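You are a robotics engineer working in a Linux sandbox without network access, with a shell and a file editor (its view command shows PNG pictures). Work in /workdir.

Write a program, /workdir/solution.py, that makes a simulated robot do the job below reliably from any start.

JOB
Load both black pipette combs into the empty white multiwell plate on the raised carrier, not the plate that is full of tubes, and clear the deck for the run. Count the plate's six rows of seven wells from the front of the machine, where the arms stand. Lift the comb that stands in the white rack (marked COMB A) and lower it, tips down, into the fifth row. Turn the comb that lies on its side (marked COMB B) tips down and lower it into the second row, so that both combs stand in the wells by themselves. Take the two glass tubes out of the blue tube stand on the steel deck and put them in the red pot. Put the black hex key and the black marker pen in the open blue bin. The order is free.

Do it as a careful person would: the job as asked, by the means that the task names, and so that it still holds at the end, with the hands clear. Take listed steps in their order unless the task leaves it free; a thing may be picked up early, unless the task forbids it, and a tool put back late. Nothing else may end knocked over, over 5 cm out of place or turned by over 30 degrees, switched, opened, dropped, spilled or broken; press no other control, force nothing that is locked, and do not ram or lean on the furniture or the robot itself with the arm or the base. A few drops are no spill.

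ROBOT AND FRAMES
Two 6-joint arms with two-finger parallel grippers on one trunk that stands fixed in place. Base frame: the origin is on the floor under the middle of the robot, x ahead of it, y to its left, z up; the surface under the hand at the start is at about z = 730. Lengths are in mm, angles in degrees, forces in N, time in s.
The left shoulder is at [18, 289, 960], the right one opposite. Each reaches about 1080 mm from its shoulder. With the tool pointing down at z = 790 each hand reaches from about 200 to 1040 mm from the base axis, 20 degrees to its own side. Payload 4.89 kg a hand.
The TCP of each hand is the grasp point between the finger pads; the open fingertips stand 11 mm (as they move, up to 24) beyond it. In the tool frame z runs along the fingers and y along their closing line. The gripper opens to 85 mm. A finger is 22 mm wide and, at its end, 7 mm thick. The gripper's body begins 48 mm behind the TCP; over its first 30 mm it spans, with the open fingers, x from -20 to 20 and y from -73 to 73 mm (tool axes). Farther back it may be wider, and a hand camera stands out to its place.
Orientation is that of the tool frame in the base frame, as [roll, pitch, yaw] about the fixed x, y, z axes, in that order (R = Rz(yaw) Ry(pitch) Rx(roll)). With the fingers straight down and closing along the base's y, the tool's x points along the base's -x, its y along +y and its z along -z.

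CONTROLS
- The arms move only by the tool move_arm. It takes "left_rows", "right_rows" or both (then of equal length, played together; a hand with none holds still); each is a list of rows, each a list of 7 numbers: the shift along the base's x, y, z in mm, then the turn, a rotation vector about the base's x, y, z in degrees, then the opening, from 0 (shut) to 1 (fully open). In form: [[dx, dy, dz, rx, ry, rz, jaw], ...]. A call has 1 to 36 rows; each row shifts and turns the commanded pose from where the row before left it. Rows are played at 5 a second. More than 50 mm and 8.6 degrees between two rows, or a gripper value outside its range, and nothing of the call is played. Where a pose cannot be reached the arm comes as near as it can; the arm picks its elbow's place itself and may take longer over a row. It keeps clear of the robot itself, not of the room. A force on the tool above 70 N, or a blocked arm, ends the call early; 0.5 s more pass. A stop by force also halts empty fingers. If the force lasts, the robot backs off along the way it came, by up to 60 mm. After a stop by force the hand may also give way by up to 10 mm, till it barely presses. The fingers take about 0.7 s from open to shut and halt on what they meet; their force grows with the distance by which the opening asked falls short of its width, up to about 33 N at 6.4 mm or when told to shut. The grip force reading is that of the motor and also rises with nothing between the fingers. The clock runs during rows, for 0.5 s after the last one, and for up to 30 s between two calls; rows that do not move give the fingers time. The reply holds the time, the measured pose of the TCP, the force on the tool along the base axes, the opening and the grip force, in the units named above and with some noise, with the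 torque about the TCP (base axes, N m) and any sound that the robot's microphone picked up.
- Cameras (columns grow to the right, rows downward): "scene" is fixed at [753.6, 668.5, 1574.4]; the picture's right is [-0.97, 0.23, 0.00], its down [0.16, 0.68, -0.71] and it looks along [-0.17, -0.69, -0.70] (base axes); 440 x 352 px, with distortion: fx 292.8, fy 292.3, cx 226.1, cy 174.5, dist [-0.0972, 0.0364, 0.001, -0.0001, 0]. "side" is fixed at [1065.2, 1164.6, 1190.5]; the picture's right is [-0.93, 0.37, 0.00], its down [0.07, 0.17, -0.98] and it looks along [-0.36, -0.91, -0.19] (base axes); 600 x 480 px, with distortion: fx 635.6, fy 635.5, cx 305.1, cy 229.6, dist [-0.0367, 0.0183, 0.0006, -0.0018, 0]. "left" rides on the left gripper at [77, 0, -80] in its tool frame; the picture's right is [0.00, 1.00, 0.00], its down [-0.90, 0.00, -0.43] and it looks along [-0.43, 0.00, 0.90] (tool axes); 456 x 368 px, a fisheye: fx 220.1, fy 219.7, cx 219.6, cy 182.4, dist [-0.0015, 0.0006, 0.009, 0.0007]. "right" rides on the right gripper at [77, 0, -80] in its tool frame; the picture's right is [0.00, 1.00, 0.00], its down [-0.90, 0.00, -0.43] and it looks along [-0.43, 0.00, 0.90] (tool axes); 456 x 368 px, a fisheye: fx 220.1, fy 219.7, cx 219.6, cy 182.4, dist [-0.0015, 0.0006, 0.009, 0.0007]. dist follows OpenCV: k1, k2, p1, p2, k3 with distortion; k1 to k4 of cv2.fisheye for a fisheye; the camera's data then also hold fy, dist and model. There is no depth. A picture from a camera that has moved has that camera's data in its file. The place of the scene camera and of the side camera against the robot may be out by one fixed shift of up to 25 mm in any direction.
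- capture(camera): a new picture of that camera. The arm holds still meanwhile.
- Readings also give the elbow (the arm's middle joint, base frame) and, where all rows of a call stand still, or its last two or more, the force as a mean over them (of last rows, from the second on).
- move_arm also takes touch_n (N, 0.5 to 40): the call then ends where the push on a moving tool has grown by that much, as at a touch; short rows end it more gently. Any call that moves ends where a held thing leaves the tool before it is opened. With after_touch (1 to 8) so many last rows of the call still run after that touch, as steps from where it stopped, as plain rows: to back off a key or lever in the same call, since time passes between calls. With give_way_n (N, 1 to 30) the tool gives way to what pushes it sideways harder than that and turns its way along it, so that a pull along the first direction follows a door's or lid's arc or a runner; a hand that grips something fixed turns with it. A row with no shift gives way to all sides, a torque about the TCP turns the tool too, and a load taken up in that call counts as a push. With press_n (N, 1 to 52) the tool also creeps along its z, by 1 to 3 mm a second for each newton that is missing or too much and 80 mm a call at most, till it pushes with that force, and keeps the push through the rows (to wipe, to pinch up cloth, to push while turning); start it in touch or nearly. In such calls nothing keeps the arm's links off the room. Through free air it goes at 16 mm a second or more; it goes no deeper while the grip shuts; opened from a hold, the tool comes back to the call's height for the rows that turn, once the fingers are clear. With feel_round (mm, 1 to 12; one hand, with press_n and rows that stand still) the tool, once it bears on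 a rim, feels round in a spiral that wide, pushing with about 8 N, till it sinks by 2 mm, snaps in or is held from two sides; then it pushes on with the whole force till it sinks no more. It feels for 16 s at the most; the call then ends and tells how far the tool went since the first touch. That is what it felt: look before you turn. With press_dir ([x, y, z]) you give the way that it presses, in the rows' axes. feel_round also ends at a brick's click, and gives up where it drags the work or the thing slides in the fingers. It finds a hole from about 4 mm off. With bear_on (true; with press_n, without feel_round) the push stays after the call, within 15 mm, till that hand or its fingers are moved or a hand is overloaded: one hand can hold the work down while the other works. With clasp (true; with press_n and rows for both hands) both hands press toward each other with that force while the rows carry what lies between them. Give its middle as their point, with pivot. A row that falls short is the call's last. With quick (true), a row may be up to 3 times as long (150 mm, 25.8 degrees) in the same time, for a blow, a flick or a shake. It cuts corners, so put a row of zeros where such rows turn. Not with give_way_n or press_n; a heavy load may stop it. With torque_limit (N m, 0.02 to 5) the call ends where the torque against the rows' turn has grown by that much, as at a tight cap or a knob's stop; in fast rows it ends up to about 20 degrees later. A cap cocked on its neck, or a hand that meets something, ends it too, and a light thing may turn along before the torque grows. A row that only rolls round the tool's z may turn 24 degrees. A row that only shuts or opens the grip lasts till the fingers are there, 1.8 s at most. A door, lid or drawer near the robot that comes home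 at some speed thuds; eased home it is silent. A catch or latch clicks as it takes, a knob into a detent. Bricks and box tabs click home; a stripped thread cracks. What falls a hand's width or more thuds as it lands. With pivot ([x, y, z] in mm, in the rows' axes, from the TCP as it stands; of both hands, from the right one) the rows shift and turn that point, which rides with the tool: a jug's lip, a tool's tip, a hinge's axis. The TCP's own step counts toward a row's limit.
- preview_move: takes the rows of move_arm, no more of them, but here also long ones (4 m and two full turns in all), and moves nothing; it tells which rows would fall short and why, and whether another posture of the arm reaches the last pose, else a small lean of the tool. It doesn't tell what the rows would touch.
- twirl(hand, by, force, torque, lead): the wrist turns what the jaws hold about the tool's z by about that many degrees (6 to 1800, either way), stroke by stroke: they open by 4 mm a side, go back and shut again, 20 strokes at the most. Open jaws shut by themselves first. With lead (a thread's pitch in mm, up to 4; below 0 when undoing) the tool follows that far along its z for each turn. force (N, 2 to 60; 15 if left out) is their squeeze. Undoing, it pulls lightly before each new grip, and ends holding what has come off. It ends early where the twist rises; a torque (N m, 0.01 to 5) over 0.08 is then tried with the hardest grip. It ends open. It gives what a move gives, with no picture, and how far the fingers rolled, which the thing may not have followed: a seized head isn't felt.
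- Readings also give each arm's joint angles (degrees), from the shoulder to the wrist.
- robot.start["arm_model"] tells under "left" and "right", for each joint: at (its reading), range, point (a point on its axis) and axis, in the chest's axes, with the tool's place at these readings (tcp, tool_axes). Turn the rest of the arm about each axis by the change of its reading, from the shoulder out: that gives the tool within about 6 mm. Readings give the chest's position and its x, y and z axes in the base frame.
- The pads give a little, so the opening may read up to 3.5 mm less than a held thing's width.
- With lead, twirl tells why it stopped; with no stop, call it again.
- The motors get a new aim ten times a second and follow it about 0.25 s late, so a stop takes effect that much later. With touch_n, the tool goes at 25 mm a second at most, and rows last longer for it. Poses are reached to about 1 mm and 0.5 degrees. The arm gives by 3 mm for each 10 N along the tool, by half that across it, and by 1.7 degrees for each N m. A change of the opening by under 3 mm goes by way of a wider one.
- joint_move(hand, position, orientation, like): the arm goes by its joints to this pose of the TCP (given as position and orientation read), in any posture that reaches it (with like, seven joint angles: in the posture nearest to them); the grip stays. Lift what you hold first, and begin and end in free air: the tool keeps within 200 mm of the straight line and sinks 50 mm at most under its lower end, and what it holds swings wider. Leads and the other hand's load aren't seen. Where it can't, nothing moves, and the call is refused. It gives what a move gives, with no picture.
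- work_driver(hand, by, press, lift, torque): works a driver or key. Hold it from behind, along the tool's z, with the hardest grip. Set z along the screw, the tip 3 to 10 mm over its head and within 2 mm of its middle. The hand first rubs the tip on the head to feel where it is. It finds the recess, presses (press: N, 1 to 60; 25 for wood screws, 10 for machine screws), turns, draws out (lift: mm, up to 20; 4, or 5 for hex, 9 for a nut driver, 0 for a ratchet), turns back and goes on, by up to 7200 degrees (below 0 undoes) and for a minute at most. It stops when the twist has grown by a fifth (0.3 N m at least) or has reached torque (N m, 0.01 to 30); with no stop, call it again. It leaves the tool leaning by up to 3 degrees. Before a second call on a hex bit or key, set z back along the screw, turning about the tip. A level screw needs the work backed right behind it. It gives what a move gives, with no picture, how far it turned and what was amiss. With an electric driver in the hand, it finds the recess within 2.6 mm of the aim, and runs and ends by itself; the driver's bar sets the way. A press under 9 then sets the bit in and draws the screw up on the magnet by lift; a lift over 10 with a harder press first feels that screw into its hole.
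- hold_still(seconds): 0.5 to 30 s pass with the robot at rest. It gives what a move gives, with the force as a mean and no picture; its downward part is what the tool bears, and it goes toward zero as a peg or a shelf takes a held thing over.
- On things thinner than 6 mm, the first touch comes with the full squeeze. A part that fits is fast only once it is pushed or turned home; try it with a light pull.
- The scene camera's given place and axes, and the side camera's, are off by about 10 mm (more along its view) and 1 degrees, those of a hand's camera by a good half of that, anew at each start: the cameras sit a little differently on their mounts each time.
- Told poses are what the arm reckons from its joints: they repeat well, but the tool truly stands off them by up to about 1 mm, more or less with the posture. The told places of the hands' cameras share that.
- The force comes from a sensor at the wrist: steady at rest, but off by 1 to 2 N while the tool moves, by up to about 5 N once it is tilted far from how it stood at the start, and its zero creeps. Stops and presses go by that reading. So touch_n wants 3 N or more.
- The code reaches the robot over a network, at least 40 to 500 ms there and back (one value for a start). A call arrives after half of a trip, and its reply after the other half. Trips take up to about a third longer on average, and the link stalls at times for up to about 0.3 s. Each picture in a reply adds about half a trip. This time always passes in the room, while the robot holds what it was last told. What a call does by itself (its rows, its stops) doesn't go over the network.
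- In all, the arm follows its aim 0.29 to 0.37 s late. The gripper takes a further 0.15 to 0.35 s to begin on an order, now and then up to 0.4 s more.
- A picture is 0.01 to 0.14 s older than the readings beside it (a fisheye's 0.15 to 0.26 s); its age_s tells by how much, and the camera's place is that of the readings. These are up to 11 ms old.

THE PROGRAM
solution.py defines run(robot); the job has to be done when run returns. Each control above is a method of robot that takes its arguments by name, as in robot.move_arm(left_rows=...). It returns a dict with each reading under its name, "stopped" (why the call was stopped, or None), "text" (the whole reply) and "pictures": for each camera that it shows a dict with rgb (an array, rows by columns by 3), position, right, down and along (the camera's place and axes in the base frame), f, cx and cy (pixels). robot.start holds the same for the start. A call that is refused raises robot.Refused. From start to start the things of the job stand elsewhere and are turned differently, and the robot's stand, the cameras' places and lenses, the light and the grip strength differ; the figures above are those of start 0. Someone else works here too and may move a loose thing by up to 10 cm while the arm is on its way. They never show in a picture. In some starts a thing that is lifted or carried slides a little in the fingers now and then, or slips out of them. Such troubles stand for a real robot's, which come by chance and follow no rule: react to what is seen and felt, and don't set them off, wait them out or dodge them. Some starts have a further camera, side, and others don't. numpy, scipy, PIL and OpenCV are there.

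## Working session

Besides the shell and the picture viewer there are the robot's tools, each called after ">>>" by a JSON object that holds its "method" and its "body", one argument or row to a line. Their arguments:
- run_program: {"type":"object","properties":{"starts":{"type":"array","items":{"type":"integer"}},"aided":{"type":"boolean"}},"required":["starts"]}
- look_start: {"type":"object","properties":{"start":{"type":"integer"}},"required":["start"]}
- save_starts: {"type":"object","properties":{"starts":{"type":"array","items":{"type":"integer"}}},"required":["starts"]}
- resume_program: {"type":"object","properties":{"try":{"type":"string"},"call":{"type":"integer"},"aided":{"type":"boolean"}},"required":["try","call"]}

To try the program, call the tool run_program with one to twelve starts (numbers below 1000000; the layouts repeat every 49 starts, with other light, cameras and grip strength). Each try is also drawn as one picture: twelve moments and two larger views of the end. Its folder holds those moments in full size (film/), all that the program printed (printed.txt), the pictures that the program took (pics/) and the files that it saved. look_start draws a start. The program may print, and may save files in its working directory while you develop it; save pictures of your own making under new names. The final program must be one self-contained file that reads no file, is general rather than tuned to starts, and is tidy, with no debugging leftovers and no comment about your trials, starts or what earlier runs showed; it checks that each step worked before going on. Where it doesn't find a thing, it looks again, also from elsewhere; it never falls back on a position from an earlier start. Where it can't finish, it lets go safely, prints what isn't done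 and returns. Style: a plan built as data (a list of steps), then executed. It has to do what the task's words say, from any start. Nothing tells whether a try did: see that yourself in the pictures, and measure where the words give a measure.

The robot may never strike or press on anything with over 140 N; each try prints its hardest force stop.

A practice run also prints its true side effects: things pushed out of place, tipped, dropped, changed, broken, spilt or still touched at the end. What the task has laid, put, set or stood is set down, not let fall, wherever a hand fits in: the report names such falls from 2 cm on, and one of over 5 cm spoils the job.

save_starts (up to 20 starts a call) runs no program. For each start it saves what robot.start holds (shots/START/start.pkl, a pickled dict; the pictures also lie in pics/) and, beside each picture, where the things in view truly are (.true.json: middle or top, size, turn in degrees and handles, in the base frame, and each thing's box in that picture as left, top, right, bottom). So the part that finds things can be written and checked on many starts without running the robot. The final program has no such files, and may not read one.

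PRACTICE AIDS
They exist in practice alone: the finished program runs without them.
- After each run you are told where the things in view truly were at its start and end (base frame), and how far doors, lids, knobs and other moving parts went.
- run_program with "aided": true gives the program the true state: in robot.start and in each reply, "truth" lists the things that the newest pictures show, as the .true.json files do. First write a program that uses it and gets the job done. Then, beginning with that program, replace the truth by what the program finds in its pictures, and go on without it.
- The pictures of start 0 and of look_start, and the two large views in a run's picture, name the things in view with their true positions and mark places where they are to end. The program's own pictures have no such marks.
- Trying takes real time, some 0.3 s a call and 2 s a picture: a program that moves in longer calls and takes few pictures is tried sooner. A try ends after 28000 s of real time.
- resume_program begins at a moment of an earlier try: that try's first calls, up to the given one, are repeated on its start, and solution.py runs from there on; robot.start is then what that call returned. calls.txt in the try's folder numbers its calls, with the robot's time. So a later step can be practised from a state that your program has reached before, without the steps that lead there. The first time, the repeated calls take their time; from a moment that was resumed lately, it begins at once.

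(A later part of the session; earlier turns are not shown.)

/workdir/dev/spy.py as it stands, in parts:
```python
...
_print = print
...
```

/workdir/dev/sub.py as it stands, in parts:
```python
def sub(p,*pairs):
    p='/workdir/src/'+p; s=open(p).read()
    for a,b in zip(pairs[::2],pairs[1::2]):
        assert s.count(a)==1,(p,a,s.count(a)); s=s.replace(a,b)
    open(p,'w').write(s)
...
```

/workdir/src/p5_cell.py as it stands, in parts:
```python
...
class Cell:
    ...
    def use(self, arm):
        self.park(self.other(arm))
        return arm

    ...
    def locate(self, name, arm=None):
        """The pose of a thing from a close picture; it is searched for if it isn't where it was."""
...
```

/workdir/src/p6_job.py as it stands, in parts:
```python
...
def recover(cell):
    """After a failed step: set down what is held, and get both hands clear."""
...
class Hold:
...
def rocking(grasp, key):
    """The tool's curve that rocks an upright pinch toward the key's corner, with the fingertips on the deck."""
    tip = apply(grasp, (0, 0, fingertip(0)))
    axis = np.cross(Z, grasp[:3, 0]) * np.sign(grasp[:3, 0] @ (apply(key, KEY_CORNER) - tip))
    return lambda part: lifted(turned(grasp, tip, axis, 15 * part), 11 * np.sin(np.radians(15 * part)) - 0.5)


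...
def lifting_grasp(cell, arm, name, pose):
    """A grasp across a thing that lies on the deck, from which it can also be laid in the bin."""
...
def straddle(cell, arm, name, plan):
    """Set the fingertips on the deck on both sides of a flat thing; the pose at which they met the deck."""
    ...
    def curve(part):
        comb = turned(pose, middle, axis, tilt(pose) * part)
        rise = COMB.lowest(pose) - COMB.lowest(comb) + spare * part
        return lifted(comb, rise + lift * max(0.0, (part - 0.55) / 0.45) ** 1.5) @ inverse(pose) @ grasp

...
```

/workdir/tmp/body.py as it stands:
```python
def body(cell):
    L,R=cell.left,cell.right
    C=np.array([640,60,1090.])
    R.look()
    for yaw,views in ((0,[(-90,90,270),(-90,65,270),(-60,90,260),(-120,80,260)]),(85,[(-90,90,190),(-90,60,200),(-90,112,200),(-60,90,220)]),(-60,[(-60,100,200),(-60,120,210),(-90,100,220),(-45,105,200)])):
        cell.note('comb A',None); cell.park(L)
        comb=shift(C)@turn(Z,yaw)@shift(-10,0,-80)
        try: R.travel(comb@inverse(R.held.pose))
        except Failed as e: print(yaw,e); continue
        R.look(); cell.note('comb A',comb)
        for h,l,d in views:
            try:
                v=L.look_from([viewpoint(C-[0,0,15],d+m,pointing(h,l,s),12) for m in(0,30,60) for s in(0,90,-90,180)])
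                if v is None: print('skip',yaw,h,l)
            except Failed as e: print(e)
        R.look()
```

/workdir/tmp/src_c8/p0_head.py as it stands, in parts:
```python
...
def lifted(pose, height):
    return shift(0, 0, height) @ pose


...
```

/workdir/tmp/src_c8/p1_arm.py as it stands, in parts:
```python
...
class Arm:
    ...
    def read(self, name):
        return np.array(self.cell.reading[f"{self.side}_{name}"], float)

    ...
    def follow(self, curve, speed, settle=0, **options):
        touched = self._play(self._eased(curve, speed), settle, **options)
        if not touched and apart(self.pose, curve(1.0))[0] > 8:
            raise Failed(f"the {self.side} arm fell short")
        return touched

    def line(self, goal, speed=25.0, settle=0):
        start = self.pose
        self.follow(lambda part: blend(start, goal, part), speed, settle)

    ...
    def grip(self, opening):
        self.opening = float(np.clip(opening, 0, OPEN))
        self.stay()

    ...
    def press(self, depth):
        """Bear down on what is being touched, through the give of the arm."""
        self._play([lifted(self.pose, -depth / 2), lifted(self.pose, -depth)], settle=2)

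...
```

```bash
cd /workdir && cat src/p0_head.py src/p1_arm.py; cat dev/sub.py dev/mock.py
```

```text
"""Load two pipette combs into the empty multiwell plate and clear the deck.

Lengths are in mm, angles in degrees, poses are 4x4 matrices in the base frame.
Everything is found with the two hand cameras, which first calibrate themselves
on the wells of the plate and on the holes of the comb rack.
"""
import itertools

import cv2
import numpy as np
from scipy.optimize import least_squares
from scipy.spatial.transform import Rotation

DECK = 730.0
X, Y, Z = np.eye(3)


class Failed(Exception):
    """A step did not work out; it may be tried again."""


class Lost(Failed):
    """A thing has been searched for everywhere in vain."""


# ---------------------------------------------------------------- geometry

def shift(*xyz):
    pose = np.eye(4)
    pose[:3, 3] = np.hstack(xyz)
    return pose


def turn(axis, degrees=1.0):
    pose = np.eye(4)
    pose[:3, :3] = cv2.Rodrigues(np.radians(degrees) * np.asarray(axis, float))[0]
    return pose


def placed(x, y, z, yaw):
    return shift(x, y, z) @ turn(Z, yaw)


def inverse(pose):
    return np.linalg.inv(pose)


def apply(pose, points):
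    return np.asarray(points, float) @ pose[:3, :3].T + pose[:3, 3]


def apply_each(poses, points):
    return np.asarray(points, float) @ poses[:, :3, :3].transpose(0, 2, 1) + poses[:, None, :3, 3]


def unit(vectors):
    return vectors / np.maximum(np.linalg.norm(vectors, axis=-1, keepdims=True), 1e-9)


def bearing(vector):
    return float(np.degrees(np.arctan2(vector[1], vector[0])))


def angle_between(a, b):
    return float(np.degrees(np.arccos(np.clip(unit(a) @ unit(b), -1, 1))))


def tilt(pose):
    return angle_between(pose[:3, 2], Z)


def lifted(pose, height):
    return shift(0, 0, height) @ pose


def backed(pose, distance):
    return pose @ shift(0, 0, -distance)


def turned(pose, point, axis, degrees):
    """A pose after a turn about an axis through a point."""
    return shift(point) @ turn(axis, degrees) @ shift(-np.asarray(point)) @ pose


def change(a, b):
    """The shift and the rotation vector, in base axes, that lead from pose a to pose b."""
    rotation = Rotation.from_matrix(b[:3, :3] @ a[:3, :3].T)
    return np.r_[b[:3, 3] - a[:3, 3], rotation.as_rotvec(degrees=True)]


def apart(a, b):
    """Distance and angle between two poses."""
    step = change(a, b)
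    return np.linalg.norm(step[:3]), np.linalg.norm(step[3:])


def blend(a, b, part):
    step = change(a, b) * part
    pose = turn(step[3:]) @ a
    pose[:3, 3] = a[:3, 3] + step[:3]
    return pose


def pointing(heading=0.0, lean=0.0, spin=0.0):
    """Tool orientation: fingers down, leaning toward a heading, spun about themselves."""
    return turn(Z, heading) @ turn(Y, -lean) @ turn(Z, spin) @ turn(Y, 180)


def box_points(low, high, spacing):
    """Points on the faces of a box."""
    axes = [np.linspace(a, b, int(np.ceil(abs(b - a) / spacing)) + 1) for a, b in zip(low, high)]
    points = np.stack(np.meshgrid(*axes), -1).reshape(-1, 3)
    return points[(np.isclose(points, low) | np.isclose(points, high)).any(1)]


class Obstacle:
    """A box with rounded upright corners; with a wall thickness it is an open vessel."""

    def __init__(self, pose, low, high, corner=0.0, wall=None):
        low, high = np.array(low, float), np.array(high, float)
        self.into = inverse(pose @ shift((low + high) / 2))
        self.half, self.corner, self.wall = (high - low) / 2, corner, wall

    def distance(self, points):
        out = np.abs(apply(self.into, points)) - self.half
        flat = self._join(out[:, 0] + self.corner, out[:, 1] + self.corner) - self.corner
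        if self.wall:
            flat = np.abs(flat + self.wall / 2) - self.wall / 2
        return self._join(flat, out[:, 2])

    @staticmethod
    def _join(a, b):
        return np.hypot(np.maximum(a, 0), np.maximum(b, 0)) + np.minimum(np.maximum(a, b), 0)

    def hides(self, eye, points):
        """Which points lie behind or inside the box."""
        start, half = apply(self.into, eye), self.half - 0.2 * self.corner * (X + Y)
        run = apply(self.into, points) - start + 1e-9
        near, far = (-half - start) / run, (half - start) / run
        return np.minimum(near, far).max(1).clip(0) < np.maximum(near, far).min(1).clip(max=1)

# ---------------------------------------------------------------- the arms

OPEN = 85.0
LENS = np.array([77.0, 0.0, -80.0])
HAND_BALLS = np.array([[0, 0, -88, 38], [0, 0, -125, 46], [-46, 0, -99, 32],
                       [60, 0, -112, 15], [88, 0, -98, 27]], float)


def fingertip(gap):
    """How far the fingertips stand beyond the TCP at an opening."""
    return 24.0 - 13.0 * (gap / OPEN) ** 2.3


def hand_boxes(gap):
    """Pads, finger links and knuckles as (low, high) boxes in the tool frame."""
    tip, half = fingertip(gap), gap / 2
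    boxes = [((-20, -61 - 0.28 * half, -95), (20, 61 + 0.28 * half, -58)),
             ((-20, -50 - 0.54 * half, -58), (20, 50 + 0.54 * half, tip - 59))]
    for side in (-1, 1):
        boxes.append(((-11, side * half, tip - 38), (11, side * (half + 8), tip)))
        boxes.append(((-18, side * (half - 2), tip - 59), (18, side * (half + 32), tip - 38)))
    return boxes


def viewpoint(target, distance, orientation, down=14.0, aside=0.0):
    """The tool pose that shows a point at these angles from the tool's axis, clear of the fingers."""
    sight = unit(np.array([-np.tan(np.radians(down)), np.tan(np.radians(aside)), 1]))
    return shift(target) @ orientation @ shift(-LENS - distance * sight)


class Chain:
    """Kinematics of one arm."""

    def __init__(self, start, side):
        model = start["arm_model"][side]
        self.used = [i for i, axis in enumerate(model["axis"]) if np.any(axis)]
        chest = shift(start["chest position"])
        self.points = apply(chest, np.array(model["point"])[self.used])
        self.axes = unit(np.array(model["axis"])[self.used])
        self.rest = np.array(model["at"])[self.used]
        self.low, self.high = np.array(model["range"])[self.used].T + np.array([[6.0], [-6.0]])
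        self.low[2], self.low[4], self.high[4] = 15.0, 25.0, 155.0          # clear of the singular postures
        self.tool = chest @ shift(model["tcp"])
        self.tool[:3, :3] = Rotation.from_matrix(np.array(model["tool_axes"]).T).as_matrix()
        self.base = self.points[0]

    def forward(self, joints):
        """Tool pose, and a point and the axis of each joint."""
        pose, points, axes = np.eye(4), [], []
        for point, axis, angle in zip(self.points, self.axes, joints - self.rest):
            points.append(pose[:3, :3] @ point + pose[:3, 3])
            axes.append(pose[:3, :3] @ axis)
            step = turn(axis, angle)
            step[:3, 3] = point - step[:3, :3] @ point
            pose = pose @ step
        return pose @ self.tool, np.array(points), np.array(axes)

    def solve(self, goal, near=None):
        """Joint angles for a pose with the elbow up, or None; with near, those next to it."""
        joints, stalls, least = np.array(self.rest if near is None else near, float), 0, np.inf
        while stalls < 4:
            pose, points, axes = self.forward(joints)
            error = change(pose, goal) * np.r_[1, 1, 1, 3.5, 3.5, 3.5]
            miss = np.linalg.norm(error)
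            stalls, least = stalls + (miss > 0.98 * least), min(least, miss)
            if miss < 0.2:
                if near is None:
                    joints[5] = (joints[5] + 180) % 360 - 180
                return joints if self.low[5] < joints[5] < self.high[5] else None
            jacobian = np.r_[np.radians(np.cross(axes, pose[:3, 3] - points).T), 3.5 * axes.T]
            step = np.linalg.solve(jacobian.T @ jacobian + 0.005 * np.eye(6), jacobian.T @ error)
            joints += step * min(1.0, 25 / np.abs(step[:5]).max())
            joints[:5] = np.clip(joints[:5], self.low[:5], self.high[:5])
        return None

    def links(self, joints):
        """The tool pose, and balls (x, y, z, radius) that amply cover the arm up to the gripper."""
        pose, (_, shoulder, elbow, wrist1, wrist2, flange), _ = self.forward(joints)
        across, along = unit(wrist2 - wrist1), pose[:3, 2]
        wrist3 = flange - 100 * along
        rods = [(shoulder, elbow + 130 * across, 62, 6), (elbow, wrist1, 50, 9),
                (wrist1 - 25 * across, wrist2, 50, 5),
                (wrist2 + 0.25 * (wrist2 - wrist3), wrist3, 50, 4),
                (wrist3 - 25 * along, flange - 20 * along, 48, 4)]
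        return pose, np.vstack([np.c_[np.linspace(a, b, n), np.full(n, r + 8)] for a, b, r, n in rods])


class Held:
    """A thing in the fingers: its pose in the tool frame, and its poses as it left its place."""

    def __init__(self, name, pose, width, way):
        self.name, self.pose, self.width, self.way = name, pose, width, way
        self.free_at = 0.0                  # the tool's height at which it is free of where it is being put

    @property
    def points(self):
        return apply(self.pose, THINGS[self.name].points)


class Arm:
    """One arm with its gripper and camera. Free moves are checked against the known obstacles."""

    def __init__(self, cell, side):
        self.cell, self.side = cell, side
        self.chain = Chain(cell.reading, side)
        self.mount = np.zeros(6)            # where the camera sits, against its given place
        self.opening = OPEN                 # the opening last asked for
        self.held = None
        self._hands = {}

    def read(self, name):
        return np.array(self.cell.reading[f"{self.side}_{name}"], float)

    @property
    def pose(self):
        pose = shift(self.read("position"))
        pose[:3, :3] = Rotation.from_euler("xyz", self.read("orientation"), degrees=True).as_matrix()
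        return pose

    @property
    def joints(self):
        return self.read("joint angles")[self.chain.used]

    @property
    def gap(self):
        return float(self.read("finger_gap"))

    def heading(self, point):
        return bearing(np.asarray(point) - self.chain.base)

    def farther(self, pose, distance):
        """A pose as much farther from the arm's base."""
        return shift(distance * unit((pose[:3, 3] - self.chain.base) * (X + Y))) @ pose

    # -- planning

    def hand(self, gap):
        gap = round(gap)
        if gap not in self._hands:
            points = np.vstack([box_points(low, high, 11) for low, high in hand_boxes(gap)])
            self._hands[gap] = np.r_[np.c_[points, np.zeros(len(points))], HAND_BALLS]
        return self._hands[gap]

    def clearance(self, joints, gap=None, load=None, ignore=()):
        """Least distance of arm, hand and load from the obstacles and from the other arm.

        To ignore the deck or the carrier lets only the fingers and the load touch it.
        """
        pose, links = self.chain.links(joints)
        hand = self.hand(self.gap if gap is None else gap)
        load = self.held.points if load is None and self.held else load
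        if load is not None:
            hand = np.r_[hand, np.c_[load, np.zeros(len(load))]]
        balls = np.r_[links, np.c_[apply(pose, hand[:, :3]), hand[:, 3]]]
        nearest = min(self.cell.distance(balls, ignore),
                      self.cell.distance(balls[balls[:, 3] > 0], set(self.cell.obstacles) - {"deck", "carrier"}))
        other = self.cell.other(self)
        there, theirs = other.chain.links(other.joints)
        theirs = np.r_[theirs, [np.r_[apply(there, [10, 0, -60]), 100]]]
        ours = np.r_[links, [np.r_[apply(pose, [10, 0, -60]), 100]]]
        between = np.linalg.norm(ours[:, None, :3] - theirs[:, :3], axis=2) - ours[:, 3:] - theirs[:, 3]
        return min(nearest, between.min() - 20)

    def trace(self, poses, near=None):
        """Joint angles along straight lines through the poses, or None if one is out of reach."""
        path = [self.chain.solve(poses[0], near)]
        for a, b in zip(poses, poses[1:]):
            distance, angle = apart(a, b)
            count = int(max(distance / 25, angle / 8)) + 1
            for k in range(1, count + 1):
                if path[-1] is None:
                    return None
                path.append(self.chain.solve(blend(a, b, k / count), path[-1]))
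        return None if path[-1] is None else path

    def room(self, poses, **options):
        """The least clearance along straight lines through the poses; -inf if out of reach."""
        path = self.trace(poses)
        return -np.inf if path is None else min(self.clearance(q, **options) for q in path)

    def _route(self, goal):
        """Postures to pass through, each leg straight in the joints and clear of all obstacles."""
        start = self.joints
        ends = [self.clearance(start), self.clearance(goal)]

        def free(a, b, margin):
            count = int(np.abs((b - a) * [1, 1, 0.7, 0.4, 0.4, 0.2]).max() / 1.5) + 2
            for part in np.linspace(0, 1, count):
                joints = a + (b - a) * part
                need = min([margin] + [end - 2 + 1.5 * np.abs(joints - q).max()
                                       for end, q in zip(ends, (start, goal))])
                if self.clearance(joints) < need:
                    return False
            return True

        def raised(joints, height, pull):
            pose = self.chain.forward(joints)[0]
            inward = unit((self.chain.base - pose[:3, 3]) * [1, 1, 0])
            for more in (0, 50, 100, 170, 250):
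                above = self.chain.solve(shift((pull + more) * inward + height * Z) @ pose, joints)
                if above is not None:
                    return above
            return joints

        detours = ((70, 0), (30, 70), (150, 0), (120, 120), (250, 30), (250, 160), (350, 60))
        outs, ins = ([joints] + [raised(joints, *detour) for detour in detours] for joints in (start, goal))
        for margin in (20, 8, 2):
            firsts = [k for k, stop in enumerate(outs) if free(start, stop, margin)]
            lasts = [k for k, stop in enumerate(ins) if free(stop, goal, margin)]
            for first, last in sorted(itertools.product(firsts, lasts), key=sum):
                if free(outs[first], ins[last], margin):
                    return [outs[first]] * (first > 0) + [ins[last]] * (last > 0) + [goal]
        raise Failed(f"no free way for the {self.side} arm")

    # -- moving

    def _play(self, poses, settle=0, **options):
        """Play poses as rows. True if a touch that was asked for ended the move."""
        steps = [change(a, b) for a, b in zip([self.pose] + poses, poses)] + [np.zeros(6)] * settle
        rows = [[float(value) for value in step] + [self.opening / OPEN] for step in steps]
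        for first in range(0, len(rows), 36):
            self.cell.reading = self.cell.robot.move_arm(
                **{f"{self.side}_rows": rows[first:first + 36]}, **options)
            stopped = self.cell.reading["stopped"]
            if self.held and ("left the tool" in (stopped or "") or not self.grips(self.held.width)):
                held, self.held = self.held, None
                self.cell.lose(held.name, self.pose @ held.pose)
                raise Failed(f"the {held.name} slipped out of the fingers")
            if stopped and "as much as was asked" in stopped:
                return True
            if stopped:
                raise Failed(stopped)
        return False

    @staticmethod
    def _eased(curve, speed):
        """Poses along curve(0..1), at most speed mm a row, with a soft start and end."""
        marks = [curve(part) for part in np.linspace(0, 1, 9)]
        distance, angle = np.max([apart(a, b) for a, b in zip(marks, marks[1:])], axis=0) * 8
        count = int(max(distance / speed, angle / min(7.5, speed / 4))) + 3
        pace = np.minimum(np.minimum(np.arange(count), np.arange(count)[::-1]) + 0.5, 2.0)
        return [curve(part) for part in np.cumsum(pace) / pace.sum()]

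    def follow(self, curve, speed, settle=0, **options):
        touched = self._play(self._eased(curve, speed), settle, **options)
        if not touched and apart(self.pose, curve(1.0))[0] > 8:
            raise Failed(f"the {self.side} arm fell short")
        return touched

    def line(self, goal, speed=25.0, settle=0):
        start = self.pose
        self.follow(lambda part: blend(start, goal, part), speed, settle)

    def trim(self, goal):
        """Take out what is left between the tool and a pose close by."""
        for _ in range(2):
            distance, angle = apart(self.pose, goal)
            if distance < 1.1 and angle < 0.4:
                break
            self._play([blend(self.pose, goal, 0.5), goal], settle=2)

    def feel(self, goal, force=4.0, speed=4.0):
        """Go straight toward a pose until something is touched; True if it was."""
        start = self.pose
        distance, angle = apart(start, goal)
        count = int(max(distance / speed, angle / 2)) + 1
        return self._play([blend(start, goal, k / count) for k in range(1, count + 1)], touch_n=force)

    def travel(self, goal, settle=2):
        joints = self.chain.solve(goal)
        if joints is None:
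            raise Failed(f"out of reach of the {self.side} arm")
        speed = 28.0 if self.held else 42.0
        route = self._route(joints)
        for count, stop in enumerate(route, 1):
            start, last = self.joints, count == len(route)
            end = goal if last else self.chain.forward(stop)[0]
            self.follow(lambda part: end if part > 0.9999 else
                        self.chain.forward(start + (stop - start) * part)[0],
                        speed, settle * last)

    def stay(self):
        self._play([], settle=3)

    def grip(self, opening):
        self.opening = float(np.clip(opening, 0, OPEN))
        self.stay()

    def grips(self, width):
        """Whether the fingers are halted by a thing of about this width."""
        return max(width - 4.5, self.opening + 1.2) < self.gap < width + 4.0

    def press(self, depth):
        """Bear down on what is being touched, through the give of the arm."""
        self._play([lifted(self.pose, -depth / 2), lifted(self.pose, -depth)], settle=2)

    def look(self):
        picture = self.cell.robot.capture(camera=self.side)["pictures"][self.side]
        return View(picture, self.mount, self.pose, self.gap)

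    def look_from(self, poses):
        """A picture from the first of these poses that can be reached, or None."""
        for pose in poses:
            joints = self.chain.solve(pose)
            if joints is not None and self.clearance(joints) > 25:
                self.travel(pose)
                return self.look()
        return None

def sub(p,*pairs):
    p='/workdir/src/'+p; s=open(p).read()
    for a,b in zip(pairs[::2],pairs[1::2]):
        assert s.count(a)==1,(p,a,s.count(a)); s=s.replace(a,b)
    open(p,'w').write(s)
def between(p,a,b,new):
    p='/workdir/src/'+p; s=open(p).read(); i=s.index(a); j=s.index(b,i+1) if b else len(s)
    open(p,'w').write(s[:i]+new+s[j:])
from lib import *
import lib, json
exec(open('/workdir/dev/truth.py').read())
class Mock:
    class Refused(Exception): pass
    def __init__(s,st):
        s.start=st; s.r={k:v for k,v in st.items()}; s.ch={k:Chain(st,k) for k in('left','right')}; s.block={'left':0,'right':0}; s.t=0; s.n=0; s.pics=0
    def move_arm(s,left_rows=None,right_rows=None,**k):
        side='left' if left_rows else 'right'; rows=left_rows or right_rows; ch=s.ch[side]
        r=dict(s.r); q=np.array(r[side+'_joint angles'],float); P=toolpose(r,side)
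        for row in rows:
            if np.linalg.norm(row[:3])>50 or np.linalg.norm(row[3:6])>8.6: raise s.Refused(str(row))
            Q=turn(row[3:6])@P; Q[:3,3]=P[:3,3]+row[:3]; P=Q
            j=ch.solve(P,q[ch.used])
            if j is None: print('   MOCK unreachable',side,P[:3,3]); break
            q[ch.used]=j; s.t+=.2
        s.t+=.8; s.n+=1
        P=ch.forward(q[ch.used])[0]
        r[side+'_position']=P[:3,3]; r[side+'_orientation']=Rotation.from_matrix(P[:3,:3]).as_euler('xyz',degrees=True); r[side+'_joint angles']=q
        r[side+'_finger_gap']=max(rows[-1][6]*85,s.block[side]); r['stopped']=None; s.r=r; return r
def one(n,edit=None):
    st=pickle.load(open(f'shots/{n}/start.pkl','rb')); T={}
    for f in glob.glob(f'shots/{n}/pics/*.true.json'):
        d=json.load(open(f)); d=d if isinstance(d,list) else d.get('things',d)
        for t in d: T[(t['name'],tuple(t.get('centre',t.get('top'))))]=t
    W=true_poses(T.values())
    if 'plate' not in W or any(k not in W for k in('pot','bin','pen','key')): print(n,'incomplete',list(W)); return
    off=shift(W['plate'][:3,3]-[880.6,-183,991.4])
    W['rack']=off@placed(702,340,774,0); W['stand']=off@placed(650,-310,730,0)
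    W['comb A']=off@shift(632.6,340,735.8)@turn(Y,5.3); W['comb B']=off@shift(915,91,751)@turn(Z,8)@turn(Y,90)@shift(-10,0,-80.5)
    W['tubes']=[W['stand']@shift(0,0,11),W['stand']@shift(0,72,11)]
    if edit: edit(W)
    if os.environ.get('W'): print({k:(W[k][:2,3].round(),round(bearing(W[k][:3,0]))) for k in('pen','key','bin','pot','stand')})
    m=Mock(st); notes=[]
    class V: covers=[]
    def look(a): m.pics+=1; v=V(); v.eye=apply(a.pose,LENS); return v
    Arm.look=look
    Grid.find=lambda g,v:W['plate' if g is WELLS else 'rack']
    def cal(g,vs): notes.append(f'cal{len(vs)}'); return W['plate' if g is WELLS else 'rack'],np.zeros(6)
    Grid.calibrate=cal
    Cell.lying=lambda c,name,vs:(1,W[name]) if not(name.startswith('comb') and tilt(W[name])<45) else (0,None)
    Cell.in_rack=lambda c,name,v:(1,W[name]) if tilt(W[name])<45 else (0,None)
    Cell.across_rack=Cell.in_plate=lambda c,name,v:(0,None); Cell.on_top=lambda c,name,v,m:(0,None); Thing.settle=lambda t,v,s,p:(s,p)
    Cell.confirm=lambda c,name,v:c.accept(name,1,W[name])
    Cell.standing=lambda c,name,v,g:(1,W[name])
    lib.fit_tube=lambda c,v,g:max([(float(apart(g,t)[0]<9),t) for t in W['tubes']]+[(0,g)],key=lambda x:x[0])
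    lib.lies_in_bin=lambda c,nm:c.look_at(c.use(c.right),apply(c.poses['bin'],(0,0,5)),280) is not None
    lib.find_lying_tube=lambda c,a:W['lying']
    def omp(c,a):
        c.tubes_in_pot+=1; return c.look_at(a,apply(c.poses['pot'],(0,0,80)),190) is not None
    lib.one_more_in_pot=omp
    lib.measure_held_comb=lambda a:None
    def tk(c,a,name,w,sq):
        m.block[a.side]=w-.5
        notes.append(f"{a.side[0].upper()}{name}:lean{angle_between(a.pose[:3,2],-Z):.0f},room{a.clearance(a.joints,ignore=('deck',name)):.0f}")
        if name=='tube': W['tubes']=[t for t in W['tubes'] if apart(t,c.poses['tube'])[0]>5]
        TK(c,a,name,w,sq)
    def lg(c,a,sp,away):
        nm=a.held.name; W[nm]=a.pose@a.held.pose; m.block[a.side]=0
        notes.append(f">{a.clearance(a.joints,load=np.zeros((0,3)),ignore=('deck',)):.0f}")
        if nm=='tube': notes.append(f'h{W[nm][2,3]-735:.0f}t{tilt(W[nm]):.0f}')
        if nm.startswith('comb'): notes.append(str((apply(W[nm],COMB.middle)-off[:3,3])[:2].round())+(f'{bearing(W[nm][:3,2]):.0f}' if tilt(W[nm])>45 else f'f{bearing(W[nm][:3,0]):.0f}'))
        LG(c,a,sp,away)
    def feel(a,goal,force=4,speed=4):
        FE(a,lifted(goal,6) if force==3.5 else lifted(goal,8) if force==6 else lifted(goal,5) if force==4 else goal,force,speed); return force<7 or force==10
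    Arm.feel=feel
    lib.take,lib.let_go=tk,lg
    out=[]; lib.print=lambda *a:out.append(' '.join(map(str,a)))
    t=time.time()
    try: lib.run(m)
    except Failed as e: out.append('CRASH '+str(e))
    print(n,W['plate'][:2,3].round(),f'{m.t:.0f}s {m.n}c {m.pics}p cpu{time.time()-t:.0f}',' '.join(notes).replace('lean','').replace('room','').replace('cal8 cal8','').replace('Rtube:0,19 >7 ','T ').replace('comb ',''),list(dict.fromkeys(o for o in out if not o.startswith(('done','not done')) and o!='the job is done'))[:4],flush=True)
_att=lib.attempt
def _once(c,t,a,g):
    try: a(c,*g); return True
    except Failed as e: lib.print(t,e); return False
lib.attempt=_once
TK,LG,FE=lib.take,lib.let_go,Arm.feel
if __name__=='__main__':
    for n in sys.argv[1:]: one(int(n))
```

```bash
cd /workdir && cat dev/key.py; echo ------; cat tmp/kb.py; echo -----; cat dev/spy.py; echo ----; grep -n "def pinch" -A42 tmp/src_c8/p6_job.py; grep -n '"key": Hold' -A2 tmp/src_c8/p6_job.py
```

```text
"""python3 dev/key.py body.py RUN... : aided build for experiments on the key, with the cell taken from the logs"""
import sys,pickle,glob,numpy as np
def plain(x):
    if isinstance(x,np.ndarray): return x.tolist()
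    if isinstance(x,dict): return {k:plain(v) for k,v in x.items()}
    if isinstance(x,(list,tuple)): return [plain(v) for v in x]
    if isinstance(x,np.generic): return x.item()
    return x
SS=[]
for run in sys.argv[2:]:
    d=pickle.load(open(f'/workdir/runs/{run}/log.pkl','rb')); e=[e for e in d['log'] if 'discard' in e['tag']][0]
    SS.append(plain(dict(at=d['start']['right_position'],**{k:e[k] for k in('poses','plate','rack','mounts')})))
src=''.join(open(f).read() for f in sorted(glob.glob('/workdir/src/p[0-9]_*.py')))
src+=f'''
_SS={SS!r}
def run(robot):
    A=np.array
    _S=min(_SS,key=lambda s:np.linalg.norm(A(s['at'])-robot.start['right_position']))
    cell=Cell(robot)
    cell.plate,cell.rack=A(_S['plate']),A(_S['rack'])
    for k in('unseen deck','unseen machine'): cell.obstacles.pop(k,None)
    cell.obstacles.update({{n:[Obstacle(cell.plate,*b) for b in bs] for n,bs in MACHINE.items()}}); cell.obstacles['rack']=[Obstacle(cell.rack,*RACK)]
    for n,p in _S['poses'].items(): cell.note(n,None if p is None else A(p))
    for a in(cell.left,cell.right): a.mount=A(_S['mounts'][a.side])
    body(cell)
'''+open(sys.argv[1]).read()+open('/workdir/dev/spy.py').read()
open('/workdir/solution.py','w').write(src)
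------

def body(cell):
    arm = cell.use(cell.right); name = 'key'
    st = lambda: f"{arm.gap:.1f}/{float(arm.read('grasp_force')):.0f}"
    cell.locate('key', arm)
    touch = straddle(cell, arm, name, lambda pose: lifting_grasp(cell, arm, name, pose))
    for pre in (0, 9.0):
      for opening in (4.2, 4.6, 5.0, 5.3, 5.6, 5.9):
        out = f'pre{pre} {opening}:'
        for k in range(4):
            try:
                if pre: arm.grip(pre)
                arm.grip(opening); out += '  ' + st()
                arm.grip(0); out += '>' + st()
                if k == 3: arm.stay(); arm.stay(); out += '>' + st()
                arm.grip(14.5)
            except Failed as e: out += ' !' 
        _print(out)
-----


# ======================= development logging =======================
import pickle, time as _time, traceback as _tb, inspect as _insp
LOG, TRACE = [], []
def _where():
    skip = ('_where', 'capture', 'move_arm', '_play', 'follow', '<lambda>', '<listcomp>', '<genexpr>', 'run', '_run', 'spied', 'look', 'look_from')
    f, names = _insp.currentframe(), []
    while f is not None and f.f_code.co_name != '_run' and len(names) < 12:
        if f.f_code.co_name == 'run': break
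        if f.f_code.co_name not in skip: names.append(f.f_code.co_name)
        f = f.f_back
    return '/'.join(names[::-1])
def _r(v, n=1): return np.round(np.array(v, float), n).tolist()
def _p(pose): return f"{_r(pose[:3,3])} yaw{bearing(pose[:3,0]):.1f} z{_r(pose[:3,2],3)}"
class Spy:
    def __init__(s, robot):
        s.r, s.start, s.last, s.Refused, s.n, s.truth, s.cell = robot, robot.start, robot.start, robot.Refused, 0, robot.start.get('truth'), None
    def move_arm(s, **k):
        side = 'left' if 'left_rows' in k else 'right'
        s.n += 1
        s.last = o = s.r.move_arm(**k)
        TRACE.append(f"{s.n} t{o['time']:.0f} {side[0]} {_where()} n{len(k[side+'_rows'])} -> {_r(o[side+'_position'])} F{_r(o[side+'_contact_force'])} T{_r(o[side+'_wrist_torque'],2)} gap{o[side+'_finger_gap']} g{o[side+'_grasp_force']}" + (f" STOP {o['stopped'][:70]}" if o['stopped'] else '') + ''.join(f" {key}={o[key]}" for key in o if 'sound' in key or 'hear' in key) + ''.join(' !!' + l[:130] for l in o['text'].splitlines() if 'out of reach' in l or 'short' in l))
        return o
    def hold_still(s, **k):
        s.n += 1
        s.last = o = s.r.hold_still(**k)
        TRACE.append(f"{s.n} t{o['time']:.0f} hold {_where()} L{_r(o['left_contact_force'])} R{_r(o['right_contact_force'])}")
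        return o
    def capture(s, camera):
        s.n += 1
        o = s.r.capture(camera=camera)
        s.truth = o.get('truth')
        c = s.cell
        LOG.append(dict(cam=camera, pic=o['pictures'][camera], state={k: v for k, v in s.last.items() if k not in ('pictures', 'arm_model', 'truth')},
                        truth=o.get('truth'), tag=_where(), call=s.n, poses=dict(c.poses), plate=c.plate, rack=c.rack,
                        mounts=dict(left=c.left.mount, right=c.right.mount), held={a.side: (a.held.name, a.held.pose.copy()) for a in (c.left, c.right) if a.held}))
        TRACE.append(f"{s.n} PIC{len(LOG)-1} {camera} {_where()}")
        return o
_TRUE = {'comb A': 'pipette comb', 'comb B': 'pipette comb', 'tube': 'glass tube', 'pot': 'reject pot', 'bin': 'parts bin', 'pen': 'marker pen', 'key': 'hex key'}
_MID = {'comb A': (10, 0, 80.5), 'comb B': (10, 0, 80.5), 'tube': (0, 0, 46), 'pot': (0, 0, 43), 'bin': (0, 0, 62.5), 'pen': (0, 0, 9), 'key': (0, 15.5, 2.5)}
def _err(name, pose):
    T = [t for t in (SPY.truth or []) if t['name'] == _TRUE.get(name)]
    if not T or pose is None: return ''
    c = apply(pose, _MID[name]); t = min(T, key=lambda t: np.linalg.norm(c - t['centre']))
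    s = f" ERR{_r(c - t['centre'])} tyaw{t['yaw']} tilt{t['tilt']}/{angle_between(pose[:3,2],Z):.1f}"
    if name.startswith('comb'): s += f" dyaw{(bearing(pose[:3,1])-t['yaw']+90)%180-90:.1f} H{_r(apply(pose,(HANDLE_X,0,140))-t['handles'][0])}"
    return s
def _wrap(owner, name, show):
    plain = owner[name] if isinstance(owner, dict) else getattr(owner, name)
    def spied(*a, **k):
        t = _time.process_time(); out = plain(*a, **k)
        if name == 'standing' and 'in_rack' in _where(): return out
        TRACE.append(f"      {name}: {show(out, *a)} cpu{_time.process_time()-t:.1f}"); return out
    if isinstance(owner, dict): owner[name] = spied
    else: setattr(owner, name, spied)
_name = lambda th: [n for n in THINGS if THINGS[n] is th][0]
_wrap(Cell, 'note', lambda o, c, n, p: f"{n} {None if p is None else _p(p)}{_err(n, p)}")
_wrap(Thing, 'spot', lambda o, th, *a: f"{_name(th)} {o[0]:.2f}")
_wrap(Cell, 'standing', lambda o, c, n, *a: f"{n} {o[0]:.2f} {_p(o[1])}{_err(n, o[1])}")
_wrap(Grid, 'calibrate', lambda o, *a: f"{_p(o[0])} {_r(o[1],2)}")
_wrap(globals(), 'fit_tube', lambda o, *a: f"{o[0]:.2f}{_err('tube', o[1])}")
_wrap(globals(), 'measure_held_comb', lambda o, a, *r: f"{_p(a.pose @ a.held.pose)}{_err(a.held.name, a.pose @ a.held.pose)}")
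_wrap(globals(), 'one_more_in_pot', lambda o, c, a: f"{o} {c.glass_in_pot:.3f}")
_wrap(globals(), 'lying_tubes', lambda o, *a: ' '.join(f"{s:.2f}{_r(apply(p, TUBE.middle),0)}" for s, p in o[:3]))
_wrap(Cell, 'in_rack', lambda o, c, n, *a: f"{n} {o[0]:.2f} {_p(o[1])}{_err(n, o[1])}")
_wrap(Cell, 'across_rack', lambda o, c, n, *a: f"{n} {o[0]:.2f} {_p(o[1])}{_err(n, o[1])}")
_wrap(Cell, 'accept', lambda o, c, n, sc, *a: f'{n} {sc:.2f} {o}')
_score = Shape.score
def _scored(sh, views, pose):
    v = _score(sh, views, pose)
    if False: TRACE.append(f"        score {v:.2f}")
    return v
Shape.score = _scored
_print = print
def print(*a):
    TRACE.append('## ' + ' '.join(map(str, a)))
    if not str(a[0]).startswith('done:'): _print(f"[{SPY.n}]", *a)
_init = Cell.__init__
def _cellinit(c, robot): _init(c, robot); robot.cell = c
Cell.__init__ = _cellinit
_run = run
def run(robot):
    global SPY
    SPY = Spy(robot)
    try: _run(SPY)
    except Exception: _print(_tb.format_exc()[-900:])
    finally:
        pickle.dump(dict(log=LOG, start={k: v for k, v in robot.start.items()}), open('log.pkl', 'wb'))
        open('trace.txt', 'w').write('\n'.join(TRACE) + '\n')
----
239:def pinch(cell, arm, name, plan):
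240-    """Shut the fingers on a flat thing while their tips bear on the deck; the pose at which they met it."""
241-    hold = HOLDS[name]
242-    grasp = approach(cell, arm, name, plan, hold.gap, lambda view: cell.confirm(name, view))
243-    close_in(arm, lifted(grasp, 6))
244-    arm.feel(lifted(grasp, -5), 4.0, 1.0)
245-    touch = arm.pose
246-    if touch[2, 3] > grasp[2, 3] + 3.5:
247-        raise Failed(f"the fingers came down on top of the {name}")
248-    arm.press(2.5)
249-    take(cell, arm, name, hold.width, hold.opening)
250-    return touch
251-
252-
253-def seat_key(arm, touch):
254-    """The pads first hold the key by two edges; rocking them rolls it onto its flats, which hold well."""
255-    across_edges, curve = arm.gap, rocking(touch, arm.pose @ arm.held.pose)
256-    for _ in range(2):
257-        arm.follow(curve, 10, settle=2)
258-        arm.follow(lambda part: curve(1 - part), 10, settle=2)
259-        if arm.gap < across_edges - 0.4:
260-            break
261-
262-
263-def slide_clear(cell, arm, name):
264-    """Slide a flat thing away from what keeps the hand from lifting it."""
265-    hold, pose = HOLDS[name], cell.poses[name]
266-    steps = sorted(itertools.product(range(-200, 201, 20), repeat=2), key=np.linalg.norm)[1:]
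267-    grip, there = plan_slide(
268-        arm, name, pose, hold.grasps(pose, hold.sliding), hold.gap, [shift(*step, 0) @ pose for step in steps],
269-        lambda there: any(lifting_room(arm, name, there, grasp) > 15 for grasp in hold.grasps(there, [(0, 0)])[:2]))
270-    pinch(cell, arm, name, lambda now: now @ grip)
271-    slide(cell, arm, there, 8)
272-
273-
274-def within_bin(cell, points):
275-    return (np.abs(apply(inverse(cell.poses["bin"]), points)[..., :2]) < (112, 69)).all(-1)
276-
277-
278-def lies_in_bin(cell, name):
279-    """Look into the bin for a thing."""
280-    thing, arm = THINGS[name], cell.use(cell.right)
281-    for spin in (0, 70, -70):
193:         "key": Hold([((x, 0, 0), X) for x in (14, 22, -15, -34)] + [((44.6, 22, 0), Y)], 5.5, 3.5,
194-                     [(0, 0)], itertools.product(LEANS, [0]))}
195-
```

```bash
cd /workdir && cat > tmp/kb.py <<'EOF'

def body(cell):
    arm = cell.use(cell.right); name = 'key'
    st = lambda: f"{arm.gap:.1f}/{float(arm.read('grasp_force')):.0f}/F{arm.read('contact_force')[2]:.0f}"
    cell.locate('key', arm)
    for rep in range(2):
      for depth, amp in ((0.5, 15), (4, 15), (8, 15), (4, 7)):
        out = f'depth{depth} amp{amp}:'
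        try:
            touch = straddle(cell, arm, name, lambda pose: lifting_grasp(cell, arm, name, pose))
            key = cell.poses[name]
            if depth > 2.5: arm.press(depth - 2.5)
            arm.grip(0); out += ' ' + st(); g0 = arm.gap
            c0 = rocking(touch, key); curve = lambda p: lifted(c0(p * amp / 15), 0.5 - depth)
            for k in range(3):
                arm.follow(curve, 10, settle=2); out += ' >' + st()
                arm.follow(lambda p: curve(1 - p), 10, settle=2); out += ' <' + st()
                if arm.gap < g0 - 0.55: break
            arm.line(lifted(touch, 15), 10); out += ' up ' + st()
            arm.line(lifted(touch, 1), 10)
            arm.grip(14.5); arm.line(lifted(touch, 90), 20)
        except Failed as e:
            out += ' ! ' + str(e)[:50]; recover(cell); cell.locate('key', arm)
        _print(out)
EOF
python3 dev/key.py tmp/kb.py 032_start219 032_start222
```

```text
(no output)
```

>>> {"method": "run_program", "body": {
  "starts": [219,222],
  "aided": true
}}

```text
start 219: the program ran to its end; ended at 336 s after 133 calls; force stops 0; side effects: none; picture: runs/037_start219/film.png
truly, at the start (base frame, mm): pipette comb middle [650.0, 340.0, 815.0], turned -90.0 degrees; left plate fifth row top [926.0, -183.0, 964.0], turned -90.0 degrees; pipette comb middle [915.0, 91.0, 751.0], turned -82.0 degrees; left plate second row top [835.0, -183.0, 964.0], turned -90.0 degrees; glass tube middle [650.0, -236.0, 788.0], turned -90.0 degrees; reject pot middle [430.0, -524.0, 773.0], turned 127.0 degrees; glass tube middle [650.0, -308.0, 788.0], turned -90.0 degrees; hex key middle [478.0, -128.0, 732.0], turned -105.0 degrees; parts bin middle [445.0, 145.0, 792.0], turned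 102.0 degrees; marker pen middle [471.0, -282.0, 739.0], turned 106.0 degrees; glass tube middle [805.0, -378.0, 955.0], turned -90.0 degrees; glass tube middle [805.0, -350.0, 955.0], turned -90.0 degrees; glass tube middle [805.0, -407.0, 955.0], turned -90.0 degrees; glass tube middle [805.0, -435.0, 955.0], turned -90.0 degrees; glass tube middle [805.0, -464.0, 955.0], turned -90.0 degrees; glass tube middle [805.0, -492.0, 955.0], turned -90.0 degrees
truly, at the end (base frame, mm): pipette comb middle [650.0, 340.0, 815.0], turned -90.0 degrees; left plate fifth row top [926.0, -183.0, 964.0], turned -90.0 degrees; pipette comb middle [915.0, 91.0, 751.0], turned -82.0 degrees; left plate second row top [835.0, -183.0, 964.0], turned -90.0 degrees; glass tube middle [650.0, -236.0, 788.0], turned -90.0 degrees; reject pot middle [430.0, -524.0, 773.0], turned 127.0 degrees; glass tube middle [650.0, -308.0, 788.0], turned -90.0 degrees; hex key middle [479.0, -133.0, 732.0], turned -108.0 degrees; parts bin middle [445.0, 145.0, 792.0], turned 102.0 degrees; marker pen middle [471.0, -282.0, 739.0], turned 106.0 degrees; blue tube stand middle [650.0, -310.0, 755.0], turned -90.0 degrees; lint-free wipe middle [675.0, 87.0, 731.0], its own corners [[602.0, 166.0, 731.0], [598.0, 18.0, 732.0], [745.0, 11.0, 731.0], [749.0, 158.0, 731.0]], 100% lying open; glass tube middle [805.0, -350.0, 955.0], turned -90.0 degrees; multiwell plate middle [881.0, -183.0, 989.0], turned -90.0 degrees; glass tube middle [805.0, -378.0, 955.0], turned -90.0 degrees; glass tube middle [836.0, -350.0, 955.0], turned -90.0 degrees
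truly, parts that move: spray bottle trigger turns from 0 (shut) to 20 (open) degrees: -0 at the start, -0 to -0 on the way, -0 at the end; middle left machine door turns from 0 (shut) to 100 (open) degrees: 0 at the start, 0 to 0 on the way, 0 at the end
[16] right arm: stopped in row 4 (right hand): the held thing left the tool; the commanded pose is now the measured one
depth0.5 amp15: 6.3/42/F6 >0.0/33/F18 <0.0/32/F32 ! the right arm fell short
depth4 amp15: 6.3/42/F10 >6.3/41/F22 <5.7/41/F32 ! the right arm fell short
depth8 amp15: 6.3/11/F21 >6.3/11/F44 <5.7/11/F61 ! the right arm fell short
[66] right arm: the right arm fell short
depth4 amp7: 6.3/41/F10 >6.3/41/F19 <6.3/42/F31 >6.3/42/F37 <6.3/42/F49 >6.3/41/F58 <6.3/41/F68 ! the right arm fell short
[79] right arm: stopped in row 3 (right hand): the held thing left the tool; the commanded pose is now the measured one
depth0.5 amp15: 6.3/42/F8 >0.0/33/F19 <0.0/33/F28 ! the right arm fell short
depth4 amp15: 6.3/42/F10 >6.3/41/F20 <5.7/41/F30 ! the right arm fell short
[112] right arm: the right arm fell short
depth8 amp15: 6.3/42/F21 >6.3/41/F42 <5.7/41/F61 ! the right arm fell short
[131] right arm: the right arm fell short
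depth4 amp7: 6.3/41/F11 >6.3/41/F19 <6.3/42/F31 >6.3/42/F40 <6.0/41/F48 >5.7/41/F57 <5.7/41/F66 ! the right arm fell short

start 222: the program ran to its end; ended at 356 s after 135 calls; force stops 1, the hardest at 82 N; side effects: none; picture: runs/037_start222/film.png
truly, at the start (base frame, mm): pipette comb middle [600.0, 340.0, 815.0], turned -90.0 degrees; left plate fifth row top [876.0, -183.0, 964.0], turned -90.0 degrees; pipette comb middle [865.0, 91.0, 751.0], turned -82.0 degrees; left plate second row top [785.0, -183.0, 964.0], turned -90.0 degrees; glass tube middle [600.0, -236.0, 788.0], turned -90.0 degrees; reject pot middle [441.0, -483.0, 773.0], turned 170.0 degrees; glass tube middle [600.0, -308.0, 788.0], turned -90.0 degrees; hex key middle [621.0, -83.0, 732.0], turned -142.0 degrees; parts bin middle [393.0, 91.0, 792.0], turned 173.0 degrees; marker pen middle [317.0, -116.0, 739.0], turned 103.0 degrees; glass tube middle [755.0, -350.0, 955.0], turned -90.0 degrees; glass tube middle [755.0, -378.0, 955.0], turned -90.0 degrees; glass tube middle [755.0, -407.0, 955.0], turned -90.0 degrees; glass tube middle [786.0, -350.0, 955.0], turned -90.0 degrees; glass tube middle [755.0, -435.0, 955.0], turned -90.0 degrees; glass tube middle [786.0, -379.0, 955.0], turned -90.0 degrees
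truly, at the end (base frame, mm): pipette comb middle [600.0, 340.0, 815.0], turned -90.0 degrees; left plate fifth row top [876.0, -183.0, 964.0], turned -90.0 degrees; pipette comb middle [865.0, 91.0, 751.0], turned -82.0 degrees; left plate second row top [785.0, -183.0, 964.0], turned -90.0 degrees; glass tube middle [600.0, -236.0, 788.0], turned -90.0 degrees; reject pot middle [441.0, -483.0, 773.0], turned 170.0 degrees; glass tube middle [600.0, -308.0, 788.0], turned -90.0 degrees; hex key middle [549.0, -130.0, 732.0], turned -136.0 degrees; parts bin middle [393.0, 91.0, 792.0], turned 173.0 degrees; marker pen middle [317.0, -116.0, 739.0], turned 103.0 degrees; blue tube stand middle [600.0, -310.0, 755.0], turned -90.0 degrees; lint-free wipe middle [625.0, 87.0, 731.0], its own corners [[552.0, 166.0, 731.0], [548.0, 18.0, 732.0], [695.0, 11.0, 731.0], [699.0, 158.0, 731.0]], 100% lying open; multiwell plate middle [831.0, -183.0, 989.0], turned -90.0 degrees; glass tube middle [755.0, -350.0, 955.0], turned -90.0 degrees; glass tube middle [786.0, -350.0, 955.0], turned -90.0 degrees; glass tube middle [755.0, -378.0, 955.0], turned -90.0 degrees
truly, parts that move: plate carrier turns from 0 (shut) to 180 (open) degrees: 0 at the start, 0 to 0 on the way, 0 at the end; lift column slides from 0 (shut) to 120 (open) mm: -0 at the start, -0 to -0 on the way, -0 at the end; spray bottle trigger turns from 0 (shut) to 20 (open) degrees: -0 at the start, -0 to -0 on the way, -0 at the end
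depth0.5 amp15: 0.0/31/F6 >0.0/31/F6 <0.0/32/F6 >0.0/31/F6 <0.0/32/F5 >0.0/32/F6 <0.0/31/F8 up 0.0/32/F0
depth4 amp15: 6.5/14/F10 >6.0/14/F20 <5.6/14/F28 ! the right arm fell short
[50] right arm: the right arm fell short
depth8 amp15: 6.5/37/F19 >5.6/37/F40 ! the right arm fell short
[69] right arm: the right arm fell short
depth4 amp7: 6.5/8/F10 >6.5/7/F21 <6.5/7/F30 >6.5/7/F38 <6.5/7/F48 >6.5/8/F57 <6.5/8/F66 ! the right arm fell short
[84] right arm: stopped in row 3 (right hand): the held thing left the tool; the commanded pose is now the measured one
depth0.5 amp15: 6.5/37/F5 >0.0/29/F18 <0.0/29/F28 ! the right arm fell short
depth4 amp15: 6.5/37/F10 >6.5/36/F19 <5.6/37/F29 ! the right arm fell short
depth8 amp15: 6.5/6/F20 >6.5/6/F41 <6.0/6/F59 ! stopped in row 2 (right hand): the force on the to
depth4 amp7: 6.5/37/F11 >6.5/38/F20 <6.0/37/F30 >5.6/37/F38 <5.6/36/F45 ! the right arm fell short
```

```bash
cd /workdir && python3 - <<'EOF'
exec(open('dev/sub.py').read())
sub('p6_job.py', "11 * np.sin(np.radians(15 * part)) - 0.5)", "11 * np.sin(np.radians(15 * part)))")
EOF
cat > tmp/kb.py <<'EOF'

def body(cell):
    arm = cell.use(cell.right); name = 'key'
    st = lambda: f"{arm.gap:.1f}/{float(arm.read('grasp_force')):.0f}/F{arm.read('contact_force')[2]:.0f}"
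    cell.locate('key', arm)
    for rep in range(3):
      for depth in (3, 5.5):
        out = f'depth{depth}:'
        try:
            touch = straddle(cell, arm, name, lambda pose: lifting_grasp(cell, arm, name, pose))
            key = cell.poses[name]
            arm.grip(0); g0 = arm.gap
            arm.press(depth); out += ' ' + st()
            for k in range(3):
                curve = rocking(arm.pose, key)
                arm.follow(curve, 10, settle=2); out += ' >' + st()
                arm.follow(lambda p: curve(1 - p), 10, settle=2); out += ' <' + st()
                if arm.gap < g0 - 0.55: break
            arm.press(-depth); out += ' rel ' + st()
            arm.line(lifted(touch, 15), 10); out += ' up ' + st()
            arm.line(lifted(touch, 1), 10)
            arm.grip(14.5); arm.line(lifted(touch, 90), 20)
        except Failed as e:
            out += ' ! ' + str(e)[:50]; recover(cell); cell.locate('key', arm)
        _print(out)
EOF
python3 dev/key.py tmp/kb.py 032_start219 032_start222
```

```text
(no output)
```

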